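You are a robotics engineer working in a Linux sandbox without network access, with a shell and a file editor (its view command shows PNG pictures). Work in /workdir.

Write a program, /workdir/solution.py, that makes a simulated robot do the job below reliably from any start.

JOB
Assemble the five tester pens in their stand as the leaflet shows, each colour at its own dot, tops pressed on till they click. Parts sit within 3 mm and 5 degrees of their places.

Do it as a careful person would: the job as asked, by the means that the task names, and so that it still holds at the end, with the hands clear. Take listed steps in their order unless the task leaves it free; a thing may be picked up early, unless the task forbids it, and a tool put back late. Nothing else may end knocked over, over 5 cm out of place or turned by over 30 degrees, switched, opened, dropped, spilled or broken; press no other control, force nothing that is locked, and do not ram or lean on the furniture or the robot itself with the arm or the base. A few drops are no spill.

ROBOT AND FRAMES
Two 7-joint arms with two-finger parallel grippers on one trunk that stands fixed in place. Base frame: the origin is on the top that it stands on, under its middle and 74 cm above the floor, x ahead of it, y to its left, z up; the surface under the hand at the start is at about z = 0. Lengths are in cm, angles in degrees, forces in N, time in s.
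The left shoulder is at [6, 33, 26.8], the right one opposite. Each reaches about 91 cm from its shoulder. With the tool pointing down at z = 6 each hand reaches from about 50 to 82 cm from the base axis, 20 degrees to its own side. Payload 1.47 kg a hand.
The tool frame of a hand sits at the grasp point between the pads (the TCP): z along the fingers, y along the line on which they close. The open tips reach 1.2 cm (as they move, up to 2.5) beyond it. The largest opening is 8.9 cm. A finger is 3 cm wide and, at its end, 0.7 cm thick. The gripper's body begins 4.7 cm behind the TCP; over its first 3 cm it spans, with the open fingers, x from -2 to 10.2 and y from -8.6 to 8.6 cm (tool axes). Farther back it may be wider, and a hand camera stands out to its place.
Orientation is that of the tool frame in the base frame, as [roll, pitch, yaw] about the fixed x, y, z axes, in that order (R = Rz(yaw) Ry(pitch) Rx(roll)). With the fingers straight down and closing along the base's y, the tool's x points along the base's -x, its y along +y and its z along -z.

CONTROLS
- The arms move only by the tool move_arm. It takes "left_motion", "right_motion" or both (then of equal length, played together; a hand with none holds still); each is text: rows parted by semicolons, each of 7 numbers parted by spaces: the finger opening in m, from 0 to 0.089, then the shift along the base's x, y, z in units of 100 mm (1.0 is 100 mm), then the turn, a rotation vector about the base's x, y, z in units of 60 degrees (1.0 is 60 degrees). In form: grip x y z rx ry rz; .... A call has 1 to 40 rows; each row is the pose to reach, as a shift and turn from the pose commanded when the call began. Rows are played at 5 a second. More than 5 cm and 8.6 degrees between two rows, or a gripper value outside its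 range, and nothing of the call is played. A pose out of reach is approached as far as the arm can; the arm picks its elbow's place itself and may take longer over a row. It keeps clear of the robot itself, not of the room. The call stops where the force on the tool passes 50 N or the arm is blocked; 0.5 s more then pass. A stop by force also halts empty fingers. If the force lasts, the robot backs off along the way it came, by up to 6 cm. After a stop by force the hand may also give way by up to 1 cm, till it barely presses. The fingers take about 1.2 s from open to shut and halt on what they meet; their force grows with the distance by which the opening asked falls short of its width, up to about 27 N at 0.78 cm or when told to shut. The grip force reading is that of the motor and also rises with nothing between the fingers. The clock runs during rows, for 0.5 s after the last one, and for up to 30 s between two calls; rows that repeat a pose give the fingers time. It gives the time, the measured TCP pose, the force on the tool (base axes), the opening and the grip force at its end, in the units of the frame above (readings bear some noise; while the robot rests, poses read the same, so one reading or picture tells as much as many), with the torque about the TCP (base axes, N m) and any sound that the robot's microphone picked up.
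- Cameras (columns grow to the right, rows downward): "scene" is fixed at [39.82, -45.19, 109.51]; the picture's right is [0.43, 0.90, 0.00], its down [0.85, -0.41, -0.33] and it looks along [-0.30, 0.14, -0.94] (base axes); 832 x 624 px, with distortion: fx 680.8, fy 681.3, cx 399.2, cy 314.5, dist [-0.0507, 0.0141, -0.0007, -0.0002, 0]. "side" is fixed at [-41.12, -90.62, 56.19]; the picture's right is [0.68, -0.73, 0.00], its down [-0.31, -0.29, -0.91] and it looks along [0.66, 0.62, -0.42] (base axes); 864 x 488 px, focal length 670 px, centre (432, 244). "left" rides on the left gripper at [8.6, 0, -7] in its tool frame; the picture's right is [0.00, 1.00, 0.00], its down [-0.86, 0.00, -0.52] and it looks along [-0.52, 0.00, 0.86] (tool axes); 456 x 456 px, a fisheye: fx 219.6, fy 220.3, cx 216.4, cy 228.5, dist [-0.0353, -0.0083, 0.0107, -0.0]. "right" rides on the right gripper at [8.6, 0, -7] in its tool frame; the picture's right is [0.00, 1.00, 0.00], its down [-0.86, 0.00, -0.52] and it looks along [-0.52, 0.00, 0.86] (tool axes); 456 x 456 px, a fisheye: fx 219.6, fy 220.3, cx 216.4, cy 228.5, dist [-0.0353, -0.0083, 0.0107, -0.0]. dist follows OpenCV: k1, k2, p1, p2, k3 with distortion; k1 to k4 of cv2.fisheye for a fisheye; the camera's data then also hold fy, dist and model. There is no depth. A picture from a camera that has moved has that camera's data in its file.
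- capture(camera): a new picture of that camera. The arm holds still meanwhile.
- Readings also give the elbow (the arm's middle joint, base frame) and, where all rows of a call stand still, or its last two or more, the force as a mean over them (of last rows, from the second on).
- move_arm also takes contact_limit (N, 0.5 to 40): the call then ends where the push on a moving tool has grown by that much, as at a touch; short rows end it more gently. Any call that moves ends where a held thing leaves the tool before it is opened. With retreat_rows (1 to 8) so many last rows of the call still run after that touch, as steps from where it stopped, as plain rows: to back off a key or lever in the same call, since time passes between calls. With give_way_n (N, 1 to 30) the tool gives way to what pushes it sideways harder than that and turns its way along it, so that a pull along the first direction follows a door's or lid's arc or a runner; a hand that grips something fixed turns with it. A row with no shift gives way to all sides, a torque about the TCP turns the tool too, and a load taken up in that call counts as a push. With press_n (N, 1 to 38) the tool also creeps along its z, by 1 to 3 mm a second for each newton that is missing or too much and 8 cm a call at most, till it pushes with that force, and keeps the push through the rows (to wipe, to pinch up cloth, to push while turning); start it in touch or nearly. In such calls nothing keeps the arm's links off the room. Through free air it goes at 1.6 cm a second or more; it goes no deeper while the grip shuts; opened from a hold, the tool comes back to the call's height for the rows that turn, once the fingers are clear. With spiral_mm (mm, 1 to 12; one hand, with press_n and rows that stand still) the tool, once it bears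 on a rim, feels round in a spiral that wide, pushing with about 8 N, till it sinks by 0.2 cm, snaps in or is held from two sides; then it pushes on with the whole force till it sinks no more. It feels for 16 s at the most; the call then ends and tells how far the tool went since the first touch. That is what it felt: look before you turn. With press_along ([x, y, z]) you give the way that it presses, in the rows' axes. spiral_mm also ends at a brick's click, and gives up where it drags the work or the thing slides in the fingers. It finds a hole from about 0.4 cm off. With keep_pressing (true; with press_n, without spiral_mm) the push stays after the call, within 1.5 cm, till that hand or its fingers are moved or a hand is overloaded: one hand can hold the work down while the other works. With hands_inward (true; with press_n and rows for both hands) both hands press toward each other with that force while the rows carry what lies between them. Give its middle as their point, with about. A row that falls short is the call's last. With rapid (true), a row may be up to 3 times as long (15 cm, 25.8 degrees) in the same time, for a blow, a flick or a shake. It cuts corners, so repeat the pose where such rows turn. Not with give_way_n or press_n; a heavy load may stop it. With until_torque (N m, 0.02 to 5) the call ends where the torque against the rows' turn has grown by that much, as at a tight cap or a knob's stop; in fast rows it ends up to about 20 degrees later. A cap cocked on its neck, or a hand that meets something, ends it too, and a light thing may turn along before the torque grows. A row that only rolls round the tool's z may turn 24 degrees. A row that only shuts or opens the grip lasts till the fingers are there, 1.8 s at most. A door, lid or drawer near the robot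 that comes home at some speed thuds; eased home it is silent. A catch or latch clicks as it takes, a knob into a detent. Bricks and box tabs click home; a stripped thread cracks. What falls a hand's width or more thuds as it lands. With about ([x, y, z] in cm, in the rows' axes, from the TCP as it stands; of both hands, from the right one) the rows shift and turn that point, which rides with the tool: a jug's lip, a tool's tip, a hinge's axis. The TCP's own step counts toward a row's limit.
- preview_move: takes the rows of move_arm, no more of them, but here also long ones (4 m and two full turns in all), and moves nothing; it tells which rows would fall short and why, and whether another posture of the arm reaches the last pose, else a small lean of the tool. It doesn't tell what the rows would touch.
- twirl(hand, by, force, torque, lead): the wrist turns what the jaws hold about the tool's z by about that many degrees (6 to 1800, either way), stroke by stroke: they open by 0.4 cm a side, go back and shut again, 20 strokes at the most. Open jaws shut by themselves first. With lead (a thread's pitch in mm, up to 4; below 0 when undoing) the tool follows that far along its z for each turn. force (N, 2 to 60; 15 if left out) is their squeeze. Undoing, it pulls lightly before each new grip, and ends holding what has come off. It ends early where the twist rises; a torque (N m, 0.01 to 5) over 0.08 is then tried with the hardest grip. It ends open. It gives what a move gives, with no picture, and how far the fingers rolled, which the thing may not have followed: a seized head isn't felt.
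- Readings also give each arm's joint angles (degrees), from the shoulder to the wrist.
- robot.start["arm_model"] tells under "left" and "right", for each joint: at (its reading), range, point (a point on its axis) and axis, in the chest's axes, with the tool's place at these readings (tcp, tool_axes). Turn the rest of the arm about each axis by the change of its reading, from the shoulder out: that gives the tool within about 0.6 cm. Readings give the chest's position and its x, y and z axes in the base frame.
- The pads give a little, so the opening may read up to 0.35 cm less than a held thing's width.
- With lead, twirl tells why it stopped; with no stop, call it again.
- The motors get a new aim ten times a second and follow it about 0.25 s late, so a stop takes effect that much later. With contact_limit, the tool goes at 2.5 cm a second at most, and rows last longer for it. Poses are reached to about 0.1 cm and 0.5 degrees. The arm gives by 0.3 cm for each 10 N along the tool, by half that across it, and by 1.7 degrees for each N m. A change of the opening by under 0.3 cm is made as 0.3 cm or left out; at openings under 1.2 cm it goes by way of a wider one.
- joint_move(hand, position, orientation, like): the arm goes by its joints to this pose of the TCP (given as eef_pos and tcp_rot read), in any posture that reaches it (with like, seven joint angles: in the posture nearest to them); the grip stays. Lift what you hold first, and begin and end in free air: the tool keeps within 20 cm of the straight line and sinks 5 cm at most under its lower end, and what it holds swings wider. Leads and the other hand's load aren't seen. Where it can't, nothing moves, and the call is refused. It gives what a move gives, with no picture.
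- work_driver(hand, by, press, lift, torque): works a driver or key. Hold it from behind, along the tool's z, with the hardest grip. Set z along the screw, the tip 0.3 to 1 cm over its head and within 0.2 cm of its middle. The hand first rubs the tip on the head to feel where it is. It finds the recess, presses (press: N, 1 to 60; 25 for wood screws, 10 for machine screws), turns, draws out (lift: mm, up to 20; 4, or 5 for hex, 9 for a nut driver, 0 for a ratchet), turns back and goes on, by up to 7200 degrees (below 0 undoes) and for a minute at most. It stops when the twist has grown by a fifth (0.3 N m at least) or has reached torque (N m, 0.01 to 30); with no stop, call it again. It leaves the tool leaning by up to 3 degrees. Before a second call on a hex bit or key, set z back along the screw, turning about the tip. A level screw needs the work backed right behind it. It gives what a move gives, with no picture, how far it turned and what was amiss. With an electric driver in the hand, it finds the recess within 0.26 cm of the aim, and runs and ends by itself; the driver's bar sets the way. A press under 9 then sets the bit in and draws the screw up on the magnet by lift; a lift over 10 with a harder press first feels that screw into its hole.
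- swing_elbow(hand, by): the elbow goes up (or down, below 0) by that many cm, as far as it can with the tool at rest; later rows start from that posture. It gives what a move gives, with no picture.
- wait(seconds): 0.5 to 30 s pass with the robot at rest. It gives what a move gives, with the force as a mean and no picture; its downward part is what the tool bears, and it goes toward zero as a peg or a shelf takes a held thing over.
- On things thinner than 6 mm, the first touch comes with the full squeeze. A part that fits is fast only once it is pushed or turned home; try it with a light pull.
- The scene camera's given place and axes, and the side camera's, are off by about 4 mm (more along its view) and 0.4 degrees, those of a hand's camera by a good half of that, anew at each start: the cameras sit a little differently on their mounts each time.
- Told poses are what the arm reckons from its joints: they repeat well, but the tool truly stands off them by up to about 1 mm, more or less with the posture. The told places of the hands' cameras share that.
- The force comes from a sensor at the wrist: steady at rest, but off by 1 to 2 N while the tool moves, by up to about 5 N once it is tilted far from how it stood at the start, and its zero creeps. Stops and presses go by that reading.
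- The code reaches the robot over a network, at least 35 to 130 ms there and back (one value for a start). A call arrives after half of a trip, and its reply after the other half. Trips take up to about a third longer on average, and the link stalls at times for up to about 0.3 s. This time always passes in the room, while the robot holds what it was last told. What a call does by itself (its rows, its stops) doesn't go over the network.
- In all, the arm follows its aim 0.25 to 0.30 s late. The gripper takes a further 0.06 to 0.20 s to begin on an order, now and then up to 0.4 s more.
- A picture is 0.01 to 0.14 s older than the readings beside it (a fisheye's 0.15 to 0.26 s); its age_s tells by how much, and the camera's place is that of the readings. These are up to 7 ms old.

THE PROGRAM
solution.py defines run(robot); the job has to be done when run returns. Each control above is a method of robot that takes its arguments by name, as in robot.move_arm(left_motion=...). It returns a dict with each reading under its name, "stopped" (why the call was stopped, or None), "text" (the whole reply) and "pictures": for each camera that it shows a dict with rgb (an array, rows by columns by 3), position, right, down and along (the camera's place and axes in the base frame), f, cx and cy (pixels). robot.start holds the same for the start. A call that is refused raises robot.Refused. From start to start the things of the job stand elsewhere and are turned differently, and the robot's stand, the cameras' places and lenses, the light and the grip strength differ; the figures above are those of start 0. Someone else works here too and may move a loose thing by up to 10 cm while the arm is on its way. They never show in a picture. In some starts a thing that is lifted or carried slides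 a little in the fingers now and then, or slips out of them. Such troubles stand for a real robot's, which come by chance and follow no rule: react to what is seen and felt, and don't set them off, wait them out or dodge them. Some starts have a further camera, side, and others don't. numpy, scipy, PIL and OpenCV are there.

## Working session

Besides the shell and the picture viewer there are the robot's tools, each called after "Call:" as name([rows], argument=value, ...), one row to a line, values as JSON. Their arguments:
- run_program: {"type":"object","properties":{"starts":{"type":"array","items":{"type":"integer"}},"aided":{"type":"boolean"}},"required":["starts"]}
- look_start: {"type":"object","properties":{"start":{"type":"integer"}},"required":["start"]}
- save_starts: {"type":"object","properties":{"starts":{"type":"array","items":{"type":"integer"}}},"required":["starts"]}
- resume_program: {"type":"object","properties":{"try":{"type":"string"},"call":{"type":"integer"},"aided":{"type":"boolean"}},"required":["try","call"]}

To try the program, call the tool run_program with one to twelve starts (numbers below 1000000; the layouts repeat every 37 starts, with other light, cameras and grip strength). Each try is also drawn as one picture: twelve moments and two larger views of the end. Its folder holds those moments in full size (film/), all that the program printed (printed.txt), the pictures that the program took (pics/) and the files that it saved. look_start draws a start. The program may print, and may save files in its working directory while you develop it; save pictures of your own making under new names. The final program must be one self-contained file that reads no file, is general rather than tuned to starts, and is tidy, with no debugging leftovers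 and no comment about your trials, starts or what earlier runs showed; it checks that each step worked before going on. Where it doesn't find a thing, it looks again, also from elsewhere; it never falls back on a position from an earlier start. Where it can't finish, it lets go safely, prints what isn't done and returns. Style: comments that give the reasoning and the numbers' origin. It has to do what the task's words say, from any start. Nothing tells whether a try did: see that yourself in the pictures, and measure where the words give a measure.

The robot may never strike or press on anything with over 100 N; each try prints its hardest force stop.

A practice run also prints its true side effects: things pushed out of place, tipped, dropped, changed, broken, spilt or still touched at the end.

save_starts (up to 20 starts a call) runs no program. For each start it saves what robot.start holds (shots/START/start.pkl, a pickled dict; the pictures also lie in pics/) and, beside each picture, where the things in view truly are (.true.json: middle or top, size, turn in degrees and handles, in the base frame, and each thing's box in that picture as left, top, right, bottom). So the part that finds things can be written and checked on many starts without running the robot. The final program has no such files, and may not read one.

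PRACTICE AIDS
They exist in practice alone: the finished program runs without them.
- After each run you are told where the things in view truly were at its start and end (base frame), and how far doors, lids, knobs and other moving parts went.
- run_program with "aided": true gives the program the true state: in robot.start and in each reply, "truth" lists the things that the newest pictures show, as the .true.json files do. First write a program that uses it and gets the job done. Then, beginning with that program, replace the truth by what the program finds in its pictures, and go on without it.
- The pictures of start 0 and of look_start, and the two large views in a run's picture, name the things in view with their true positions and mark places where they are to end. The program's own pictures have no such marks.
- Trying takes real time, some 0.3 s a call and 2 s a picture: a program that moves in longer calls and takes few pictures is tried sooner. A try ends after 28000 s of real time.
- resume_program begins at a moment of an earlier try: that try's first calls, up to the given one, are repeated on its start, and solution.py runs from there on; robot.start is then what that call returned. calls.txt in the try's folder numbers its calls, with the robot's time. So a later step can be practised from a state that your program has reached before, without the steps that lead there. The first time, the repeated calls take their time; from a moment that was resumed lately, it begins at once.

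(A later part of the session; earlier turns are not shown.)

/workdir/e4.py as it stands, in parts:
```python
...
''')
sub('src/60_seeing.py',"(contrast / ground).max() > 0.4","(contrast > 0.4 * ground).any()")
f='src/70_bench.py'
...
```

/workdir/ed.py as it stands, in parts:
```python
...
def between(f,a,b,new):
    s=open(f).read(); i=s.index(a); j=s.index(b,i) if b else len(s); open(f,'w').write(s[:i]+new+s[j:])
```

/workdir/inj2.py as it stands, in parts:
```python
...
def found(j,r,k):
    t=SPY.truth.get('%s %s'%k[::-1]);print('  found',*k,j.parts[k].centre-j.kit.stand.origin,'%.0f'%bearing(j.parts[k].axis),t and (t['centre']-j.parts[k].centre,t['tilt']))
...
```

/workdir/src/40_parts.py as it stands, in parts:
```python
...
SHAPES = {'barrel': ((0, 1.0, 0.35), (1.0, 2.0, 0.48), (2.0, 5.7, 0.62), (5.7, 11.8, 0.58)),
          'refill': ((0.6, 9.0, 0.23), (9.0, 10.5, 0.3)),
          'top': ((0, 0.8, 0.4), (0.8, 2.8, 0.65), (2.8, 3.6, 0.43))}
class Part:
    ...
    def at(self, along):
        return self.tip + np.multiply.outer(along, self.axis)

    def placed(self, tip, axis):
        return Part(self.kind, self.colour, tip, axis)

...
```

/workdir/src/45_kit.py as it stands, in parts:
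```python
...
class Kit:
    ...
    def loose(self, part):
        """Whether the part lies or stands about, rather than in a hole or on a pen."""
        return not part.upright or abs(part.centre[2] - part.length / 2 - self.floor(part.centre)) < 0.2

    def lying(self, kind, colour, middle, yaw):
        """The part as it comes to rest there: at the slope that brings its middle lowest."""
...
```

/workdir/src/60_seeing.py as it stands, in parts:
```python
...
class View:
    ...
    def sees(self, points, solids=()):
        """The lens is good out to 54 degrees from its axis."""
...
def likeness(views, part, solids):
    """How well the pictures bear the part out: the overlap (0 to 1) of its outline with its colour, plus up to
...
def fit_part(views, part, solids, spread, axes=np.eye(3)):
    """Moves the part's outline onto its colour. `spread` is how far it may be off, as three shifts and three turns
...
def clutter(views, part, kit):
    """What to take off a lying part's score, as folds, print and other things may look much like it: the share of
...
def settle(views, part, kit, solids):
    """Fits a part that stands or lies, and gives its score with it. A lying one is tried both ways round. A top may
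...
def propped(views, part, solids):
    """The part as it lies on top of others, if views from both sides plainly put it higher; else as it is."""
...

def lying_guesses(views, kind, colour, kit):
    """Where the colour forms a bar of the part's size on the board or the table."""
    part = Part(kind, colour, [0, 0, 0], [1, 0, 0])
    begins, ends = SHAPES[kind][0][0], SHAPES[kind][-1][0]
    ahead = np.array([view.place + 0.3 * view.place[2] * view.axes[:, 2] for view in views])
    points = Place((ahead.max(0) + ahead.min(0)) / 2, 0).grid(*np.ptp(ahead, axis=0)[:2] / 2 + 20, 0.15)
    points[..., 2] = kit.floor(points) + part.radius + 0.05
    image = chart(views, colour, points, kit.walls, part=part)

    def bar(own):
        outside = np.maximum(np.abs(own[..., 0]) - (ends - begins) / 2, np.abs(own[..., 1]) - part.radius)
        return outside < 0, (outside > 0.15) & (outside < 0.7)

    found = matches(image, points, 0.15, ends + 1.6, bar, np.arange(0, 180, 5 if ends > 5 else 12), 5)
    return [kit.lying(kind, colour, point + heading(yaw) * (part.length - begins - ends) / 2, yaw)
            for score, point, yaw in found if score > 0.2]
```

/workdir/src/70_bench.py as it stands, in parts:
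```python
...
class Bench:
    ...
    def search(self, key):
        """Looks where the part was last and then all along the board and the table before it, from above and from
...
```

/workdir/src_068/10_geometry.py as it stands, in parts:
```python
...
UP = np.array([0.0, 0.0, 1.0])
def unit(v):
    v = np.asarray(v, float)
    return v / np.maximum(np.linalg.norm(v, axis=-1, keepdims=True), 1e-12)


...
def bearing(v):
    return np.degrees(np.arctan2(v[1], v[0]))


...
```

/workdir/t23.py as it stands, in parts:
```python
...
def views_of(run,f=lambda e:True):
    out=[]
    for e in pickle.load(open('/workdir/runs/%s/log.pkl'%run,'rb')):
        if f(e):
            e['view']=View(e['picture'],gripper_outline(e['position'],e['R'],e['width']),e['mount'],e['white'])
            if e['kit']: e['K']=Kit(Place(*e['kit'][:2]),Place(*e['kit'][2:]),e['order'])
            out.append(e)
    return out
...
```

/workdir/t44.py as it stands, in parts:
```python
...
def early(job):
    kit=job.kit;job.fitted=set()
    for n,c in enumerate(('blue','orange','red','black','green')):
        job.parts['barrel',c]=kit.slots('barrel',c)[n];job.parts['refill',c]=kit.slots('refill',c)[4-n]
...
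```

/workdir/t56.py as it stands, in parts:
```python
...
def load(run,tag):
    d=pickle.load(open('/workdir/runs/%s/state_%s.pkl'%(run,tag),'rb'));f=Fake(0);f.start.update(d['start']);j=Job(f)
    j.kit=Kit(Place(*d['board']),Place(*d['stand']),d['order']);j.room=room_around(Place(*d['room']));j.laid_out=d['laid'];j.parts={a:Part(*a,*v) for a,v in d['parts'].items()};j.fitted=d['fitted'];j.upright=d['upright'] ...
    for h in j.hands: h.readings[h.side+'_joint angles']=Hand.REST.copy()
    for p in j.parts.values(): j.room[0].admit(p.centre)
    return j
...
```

```bash
cd /workdir && cat > t108.py <<'E'
from t23 import *
for run in sorted(glob.glob('runs/07[12]_*'))+['runs/070_start584']:
    run=run[5:]
    for e in views_of(run,lambda e:e['cur'] and e['cur'][0]=='test' or run[:3]=='070' and e['n'] in(538,545,548,551,782)):
        col=e['cur'][-1] if e['cur'] else 'blue';t=e['truth'].get(col+' top');v=e['view'];kit=e['K']
        if not t: continue
        c=np.array(t['centre']);out=[]
        for ax in (UP,-UP):
            p=Part('top',col,c-1.8*ax,ax);f=fit_part([v],p,kit.walls,(1,1,0,0,0,0));out.append('%.2f'%(likeness([v],f,kit.walls) or 0))
        ly=max((likeness([v],fit_part([v],kit.lying('top',col,c,y),kit.walls,(1,1,0,0,0,20)),kit.walls) or 0) for y in range(0,360,45))
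        g=[settle([v],g,kit,kit.walls) for g in lying_guesses([v],'top',col,kit) if np.linalg.norm((g.centre-c)[:2])<2.5]
        print(run,e['n'],col,t['tilt'],'z',c[2],'ang %d'%np.degrees(np.arccos(unit(v.place-c)[2])),'up/down',*out,'lying %.2f'%ly,[('%.2f'%s,round(p.axis[2])) for s,p in g])
E
OMP_NUM_THREADS=1 python3 t108.py
```

```text
071_start573 282 green 0 z 1.8 ang 0 up/down 0.20 0.01 lying 0.01 []
071_start573 288 green 0 z 1.8 ang 22 up/down 0.61 0.28 lying 0.30 []
071_start573 291 green 0 z 1.8 ang 10 up/down 0.24 0.06 lying 0.04 []
071_start573 294 green 0 z 1.8 ang 19 up/down 0.45 0.18 lying 0.21 []
071_start573 298 orange 0 z 1.8 ang 0 up/down 0.39 0.10 lying 0.05 []
071_start573 302 orange 0 z 1.8 ang 1 up/down 0.19 0.01 lying 0.01 []
071_start573 305 orange 0 z 1.8 ang 10 up/down 0.56 0.23 lying 0.14 []
071_start573 308 orange 0 z 1.8 ang 20 up/down 0.77 0.38 lying 0.35 [('0.64', 1)]
071_start577 290 green 0 z 1.8 ang 0 up/down 0.21 0.01 lying 0.01 []
071_start577 293 green 0 z 1.8 ang 21 up/down 0.63 0.28 lying 0.31 []
071_start577 297 green 0 z 1.8 ang 10 up/down 0.29 0.07 lying 0.05 []
071_start577 302 green 0 z 1.8 ang 20 up/down 0.63 0.29 lying 0.32 []
071_start577 307 orange 0 z 1.8 ang 0 up/down 0.53 0.18 lying 0.09 []
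071_start577 310 orange 0 z 1.8 ang 0 up/down 0.27 0.04 lying 0.02 []
071_start577 313 orange 0 z 1.8 ang 11 up/down 0.60 0.26 lying 0.15 []
071_start577 316 orange 0 z 1.8 ang 0 up/down 0.18 0.00 lying 0.00 []
071_start584 308 green 0 z 1.8 ang 0 up/down 0.25 0.04 lying 0.02 []
071_start584 311 green 0 z 1.8 ang 22 up/down 0.70 0.33 lying 0.31 [('0.60', 1)]
071_start584 314 green 0 z 1.8 ang 10 up/down 0.33 0.10 lying 0.06 []
071_start584 319 green 0 z 1.8 ang 20 up/down 0.60 0.27 lying 0.26 []
071_start586 335 black 0 z 2.7 ang 0 up/down 0.62 0.27 lying 0.17 []
071_start586 338 black 0 z 2.7 ang 22 up/down 0.88 0.47 lying 0.39 []
071_start586 341 black 0 z 2.7 ang 10 up/down 0.67 0.32 lying 0.22 []
071_start586 344 black 0 z 2.7 ang 20 up/down 0.61 0.32 lying 0.44 []
071_start586 347 orange 0 z 1.8 ang 1 up/down 0.40 0.12 lying 0.06 []
071_start586 350 orange 0 z 1.8 ang 22 up/down 0.89 0.46 lying 0.40 [('0.79', 1)]
071_start586 354 orange 0 z 1.8 ang 10 up/down 0.52 0.22 lying 0.13 []
071_start586 357 orange 0 z 1.8 ang 19 up/down 0.81 0.43 lying 0.34 [('0.71', 1)]
071_start586 361 green 0 z 1.8 ang 18 up/down 0.48 0.21 lying 0.28 []
071_start586 366 green 0 z 1.8 ang 29 up/down 0.69 0.35 lying 0.49 [('0.59', 1)]
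071_start586 371 green 0 z 1.8 ang 10 up/down 0.29 0.08 lying 0.05 []
071_start586 374 green 0 z 1.8 ang 27 up/down 0.59 0.31 lying 0.45 [('0.49', 1)]
072_start410 317 blue 180 z 2.7 ang 1 up/down 0.22 0.40 lying 0.22 []
072_start410 320 blue 180 z 2.7 ang 21 up/down 0.62 0.61 lying 0.48 [('0.52', 1)]
072_start410 323 blue 180 z 2.7 ang 11 up/down 0.10 0.30 lying 0.21 []
072_start410 328 blue 180 z 2.7 ang 20 up/down 0.62 0.68 lying 0.60 [('0.57', -1)]
072_start410 332 green 180 z 1.8 ang 1 up/down 0.24 0.65 lying 0.33 [('0.54', -1)]
072_start410 336 green 180 z 1.8 ang 21 up/down 0.49 0.35 lying 0.29 [('0.40', 1)]
072_start410 339 green 180 z 1.8 ang 10 up/down 0.44 0.49 lying 0.29 [('0.39', -1)]
072_start410 342 green 180 z 1.8 ang 20 up/down 0.57 0.48 lying 0.37 [('0.46', 1)]
072_start412 316 red 180 z 1.8 ang 0 up/down 0.24 0.66 lying 0.33 [('0.55', -1)]
072_start412 320 red 180 z 1.8 ang 21 up/down 0.58 0.47 lying 0.38 [('0.48', 1)]
072_start412 325 red 180 z 1.8 ang 10 up/down 0.44 0.48 lying 0.29 [('0.38', -1)]
072_start412 331 red 180 z 1.8 ang 19 up/down 0.57 0.46 lying 0.35 [('0.47', 1)]
072_start412 335 green 180 z 1.8 ang 0 up/down 0.24 0.63 lying 0.32 [('0.52', -1)]
072_start412 338 green 180 z 1.8 ang 1 up/down 0.23 0.37 lying 0.18 []
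072_start412 341 green 180 z 1.8 ang 10 up/down 0.12 0.38 lying 0.23 []
072_start412 344 green 180 z 1.8 ang 20 up/down 0.53 0.42 lying 0.32 [('0.43', 1)]
070_start584 538 blue 180 z 1.8 ang 21 up/down 0.54 0.40 lying 0.32 [('0.44', 1)]
070_start584 545 blue 180 z 1.8 ang 0 up/down 0.22 0.47 lying 0.23 []
070_start584 548 blue 180 z 1.8 ang 4 up/down 0.18 0.47 lying 0.25 [('0.37', -1)]
070_start584 551 blue 180 z 1.8 ang 25 up/down 0.55 0.44 lying 0.38 [('0.46', 1)]
070_start584 782 blue 180 z 1.8 ang 21 up/down 0.61 0.51 lying 0.41 [('0.51', 1)]
```

```bash
cd /workdir && cat > t109.py <<'E'
import glob,pickle,re,numpy as np,collections
n=0;early=collections.Counter()
for f in sorted(glob.glob('runs/0[456]*/all.txt')):
    L=open(f).read().split('\n');run=f.split('/')[1];n+=1
    pos=lambda l:[float(x) for x in re.search(r'\[(.*?)\]',l).group(1).split(',')]
    for i,l in enumerate(L):
        if ' shift set_down' in l and 'shift aim' not in l:
            try: d=pos(L[i-1])[2]-pos(l)[2]
            except Exception: continue
            early[round(round((5.1-d)/.2)*.2,1)]+=1
            if 5.1-d>.55: print(run,l[:70],'early %.2f'%(5.1-d))
print(n,sorted(early.items()))
for f in sorted(glob.glob('runs/0[456]*/log.pkl')):
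    try: log=pickle.load(open(f,'rb'))
    except Exception: continue
    seen=set()
    for e in log:
        for name,t in e['truth'].items():
            if name.endswith(' top') and name not in seen and (t['tilt']<4 or t['tilt']>176) and t['centre'][2]<2.8:
                seen.add(name);print('STANDS',f.split('/')[1],e['n'],name,t['centre'],t['tilt'])
E
timeout 560 python3 t109.py
```

```text
136 []
STANDS 056_start216 486 black top [26.1, -0.4, 2.7] 0
STANDS 057_start216 662 blue top [26.6, 4.0, 2.7] 0
```

```bash
cd /workdir && grep -h -B3 -A2 "set_down" runs/065_start435/all.txt | head -12 | cut -c1-230; cat runs/056_start216/printed.txt | head -20 | cut -c1-160
```

```text
  #563 move l [13.96, -15.24, 11.53] F [0.3, 0.2, -0.4] w 1.23 [] take f [59.5, 13.0, 21.8, 121.6, -6.2, 46.7, -100.5]
  #564 move l [14.0, -15.17, 19.58] F [0.2, -0.1, -0.1] w 1.23 [] recover f [58.0, 6.0, 23.2, 115.8, -2.4, 58.9, -103.2]
  #565 join l [14.05, -15.24, 11.54] F [0.1, -0.3, 0.1] w 1.23 [] <genexpr> travel [58.4, 13.0, 22.9, 121.8, -7.2, 46.3, -99.8]
  #566 move l [13.97, -15.22, 8.56] F [0.3, 0.2, -0.4] w 1.23 [] reach set_down [58.9, 16.4, 22.3, 123.2, -9.4, 41.9, -98.1]
  #567 move l [14.1, -15.25, 8.57] F [0.1, 0.2, -0.5] w 1.23 [] aim set_down [58.8, 16.4, 22.3, 123.0, -9.5, 42.0, -98.2]
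  #568 move l [14.0, -15.24, 8.53] F [0.4, -0.1, -0.5] w 1.23 [] aim set_down [58.8, 16.4, 22.4, 123.2, -9.5, 41.9, -98.1]
  #569 move l [14.11, -15.19, 3.57] F [0.4, 0.0, 0.3] w 1.23 ['stopped in row 18 (left hand): the force on the tool changed by as much as was asked; the commanded pose now l'] set_down put_back [61.9, 22.5, 18.6, 124.2, -12.6, 34.
  #570 move l [14.11, -15.19, 3.56] F [0.5, 0.1, -0.1] w 2.19 [] set_opening let_go [61.9, 22.5, 18.6, 124.2, -12.6, 34.9, -96.0]
  #571 move l [14.12, -15.18, 11.62] F [0.2, 0.1, -0.2] w 2.19 [] let_go set_down [58.9, 12.7, 22.4, 121.9, -6.9, 46.3, -100.0]
  #572 join l [15.38, -18.64, 11.36] F [0.7, 0.0, 0.0] w 2.19 [] <genexpr> travel [54.8, 25.7, 27.8, 104.4, -11.5, 60.6, -124.2]
  #573 join l [18.1, -20.63, 10.37] F [0.2, -0.3, -0.2] w 2.19 [] <genexpr> travel [50.4, 41.1, 34.1, 84.9, -15.9, 77.0, -153.6]
--
#447 DROP black top [ 5.37  3.76 -2.89]
Setback: dropped
  #450 move l [26.13, 9.31, 13.2] F [0.8, -0.3, -0.3] w 1.24 []
  found top blue [  0.98 -28.07  -4.36] -32 (array([-0.  , -0.11, -0.05]), 90)
  found top black [ -3.22 -26.07  -2.41] 0 (array([-0.  , -0.01, -0.  ]), 0)
#479 DROP black top [ 5.28 -5.91  3.7 ]
Setback: dropped
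  #482 move l [26.09, -0.3, 19.7] F [0.7, -0.3, 0.2] w 0.48 []
Setback: the black top slipped from the fingers
  found top blue [  0.96 -28.08  -4.36] -32 (array([ 0.02, -0.1 , -0.05]), 90)
  #486 search top black
  found top black [ 5.4  -6.43 -4.36] -73 (array([-0.12,  0.45,  1.15]), 0)
  #520 LOST top black
  #520 search top black
  found top black [ 5.39 -6.34 -4.36] -71 (array([-0.11,  0.36,  1.15]), 0)
  #544 LOST top black
  #544 search top black
Setback: the black top is not to be seen
  #682 join l [25.52, 41.49, 16.46] F [1.0, -0.7, 0.3] w 0.48 []
  #685 search top black
```

```bash
cd /workdir && cat > t109.py <<'E'
import glob,pickle,re,numpy as np,collections
n=0;early=collections.Counter()
for f in sorted(glob.glob('runs/0[456]*/all.txt')):
    L=open(f).read().split('\n');run=f.split('/')[1];n+=1
    pos=lambda l:[float(x) for x in re.search(r'\[(.*?)\]',l).group(1).split(',')]
    for i,l in enumerate(L):
        if '] set_down lay_down' in l:
            d=pos(L[i-1])[2]-pos(l)[2]
            early[round(round((5.-d)/.2)*.2,1)]+=1
            if 5.-d>.65: print(run,l[:72],'early %.2f'%(5.-d))
print(n,sorted(early.items()))
E
python3 t109.py
```

```text
047_start136   #806 move r [18.68, -61.95, 3.64] F [-0.1, 0.7, -0.3] w 1.24 ['stopped early 0.67
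048_start112   #520 move l [18.1, -20.31, 5.1] F [0.1, 0.2, 1.3] w 0.65 ['stopped in  early 2.05
048_start123   #439 move l [27.63, 12.46, 4.49] F [-0.1, 1.5, 0.1] w 1.23 ['stopped i early 0.99
050_start153   #175 move l [26.51, 7.38, 5.46] F [-0.3, -0.2, 0.6] w 1.13 ['stopped i early 0.91
050_start155   #179 move l [22.42, 12.41, 5.61] F [-0.2, -1.4, 0.2] w 1.17 ['stopped  early 0.66
050_start160   #199 move l [27.2, 12.41, 5.67] F [-0.1, -0.5, 0.7] w 1.12 ['stopped i early 0.89
051_start149   #186 move l [17.96, -20.1, 3.61] F [-0.2, 0.3, 0.0] w 1.11 ['stopped i early 0.95
051_start154   #581 move r [18.61, 21.82, 3.38] F [0.7, 0.5, 1.1] w 0.6 ['stopped in  early 0.79
052_start164   #203 move r [22.12, 27.33, 5.14] F [0.4, 0.3, 0.0] w 1.15 ['stopped in early 0.66
062_start378   #487 move l [22.48, 17.49, 4.34] F [-0.2, 0.1, -0.6] w 1.24 ['stopped  early 0.78
065_start415   #508 move l [22.37, 17.52, 4.43] F [0.0, 0.8, 1.7] w 1.23 ['stopped in early 0.78
136 [(-0.2, 8), (0.0, 332), (0.2, 56), (0.4, 4), (0.6, 4), (0.8, 4), (1.0, 3), (2.0, 1)]
```

```bash
cd /workdir && python3 - <<'E'
from ed import *
between('src/60_seeing.py','def settle(','def propped(','''def settle(views, part, kit, solids):
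    """Fits a part that stands or lies, and gives its score with it. A lying one is tried both ways round. A top may
    also have landed on either end on the board or the table, which is rare and so has to fit better by 0.1."""
    if not kit.loose(part):
        part = fit_part(views, part, solids, (0.12, 0.12, 0, 0, 0, 0))
        return likeness(views, part, solids) or 0, part
    fits, coloured = [], (SHAPES[part.kind][0][0] + SHAPES[part.kind][-1][0]) / 2
    for fit in (part, kit.lying(*part.key, part.at(2 * coloured - part.length / 2), bearing(-part.axis))):
        for _ in range(2):
            fit = fit_part(views, fit, solids, (1, 1, 0, 0, 0, 20))
            fit = kit.lying(*part.key, fit.centre, bearing(fit.axis))
        fits.append((likeness(views, fit, solids) or 0, fit))
    part = max(fits, key=lambda found: found[0])[1]
    floor = kit.floor(part.centre)
    if part.kind == 'top' and floor < kit.board.origin[2] + 0.1:
        for height, axis in ((floor, UP), (floor + part.length, -UP)):
            fit = fit_part(views, part.placed([*part.centre[:2], height], axis), solids, (1, 1, 0, 0, 0, 0))
            fits.append((likeness(views, fit, solids) or 0, fit))
    score, best = max(fits, key=lambda found: found[0] - 0.1 * found[1].upright)
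    return score - clutter(views, part, kit), best


''')
E
cat > t110.py <<'E'
from t23 import *
import off
src=open('src/60_seeing.py').read()
exec(src[src.index('def lying_guesses'):].replace('score > 0.2]','score > TH]'));TH=0.08
for run in sorted(glob.glob('runs/07[12]_*'))+['runs/070_start584']:
    run=run[5:];print(run)
    for e in views_of(run,lambda e:e['cur'] and e['cur'][0]=='test' or run[:3]=='070' and 537<e['n']<650):
        col=e['cur'][-1] if e['cur'] else 'blue';t=e['truth'].get(col+' top');v=e['view'];kit=e['K']
        if not t: continue
        c=np.array(t['centre']);ang=np.degrees(np.arccos(unit(v.place-c)[2]))
        if ang<8 or not v.sees(c[None])[0]: continue
        g=[(likeness([v],g,kit.walls) or 0,*settle([v],g,kit,kit.walls)) for g in lying_guesses([v],'top',col,kit) if np.linalg.norm((g.centre-c)[:2])<3]
        print('  ',col,t['tilt'],'%d°'%ang,[('%.2f %.2f %d e%.1f'%(l,s,round(p.axis[2]),np.linalg.norm(p.centre-c))) for l,s,p in g],end=';')
    print()
E
OMP_NUM_THREADS=1 python3 t110.py
```

```text
071_start573
   green 0 22° ['0.21 0.61 1 e0.1'];   green 0 10° [];   green 0 19° ['0.30 0.45 1 e0.1'];   orange 0 10° ['0.13 0.54 1 e0.1'];   orange 0 20° ['0.25 0.74 1 e0.1'];
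071_start577
   green 0 21° ['0.21 0.59 1 e0.1'];   green 0 10° [];   green 0 20° ['0.35 0.64 1 e0.2'];   orange 0 11° ['0.15 0.59 1 e0.0'];
071_start584
   green 0 22° ['0.30 0.70 1 e0.0'];   green 0 10° [];   green 0 20° ['0.33 0.60 1 e0.2'];
071_start586
   black 0 22° [];   black 0 10° [];   black 0 20° [];   orange 0 22° ['0.33 0.89 1 e0.2'];   orange 0 10° ['0.13 0.51 1 e0.2'];   orange 0 19° ['0.40 0.81 1 e0.1'];   green 0 18° ['0.16 0.48 1 e0.3'];   green 0 29° ['0.48 0.69 1 e0.3'];   green 0 10° [];   green 0 27° ['0.25 0.59 1 e0.3'];
072_start410
   blue 180 21° ['0.44 0.62 1 e0.6'];   blue 180 11° ['0.18 0.37 1 e0.7'];   blue 180 20° ['0.50 0.67 -1 e0.1', '0.00 0.67 -1 e0.1'];   green 180 21° ['0.26 0.50 1 e0.9'];   green 180 10° ['0.28 0.49 -1 e0.1'];   green 180 20° ['0.34 0.56 1 e0.7'];
072_start412
   red 180 21° ['0.34 0.58 1 e0.6'];   red 180 10° ['0.28 0.48 -1 e0.2'];   red 180 19° ['0.32 0.57 1 e0.8'];   green 180 10° ['0.23 0.41 1 e0.7'];   green 180 20° ['0.29 0.53 1 e0.8'];
070_start584
   blue 180 21° ['0.30 0.54 1 e0.7'];   blue 180 25° ['0.34 0.56 1 e0.8'];   blue 180 32° ['0.22 0.35 1 e0.9'];   blue 180 39° ['0.48 0.46 0 e1.6'];   blue 180 48° [];   blue 180 21° ['0.35 0.59 1 e0.8'];   blue 180 13° ['0.34 0.55 -1 e0.1'];   blue 180 17° ['0.37 0.57 1 e0.6'];   blue 180 41° ['0.54 0.68 0 e2.8'];   blue 180 45° ['0.51 0.56 0 e1.6'];   blue 180 48° ['0.28 0.51 0 e1.8'];   blue 180 54° [];
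```

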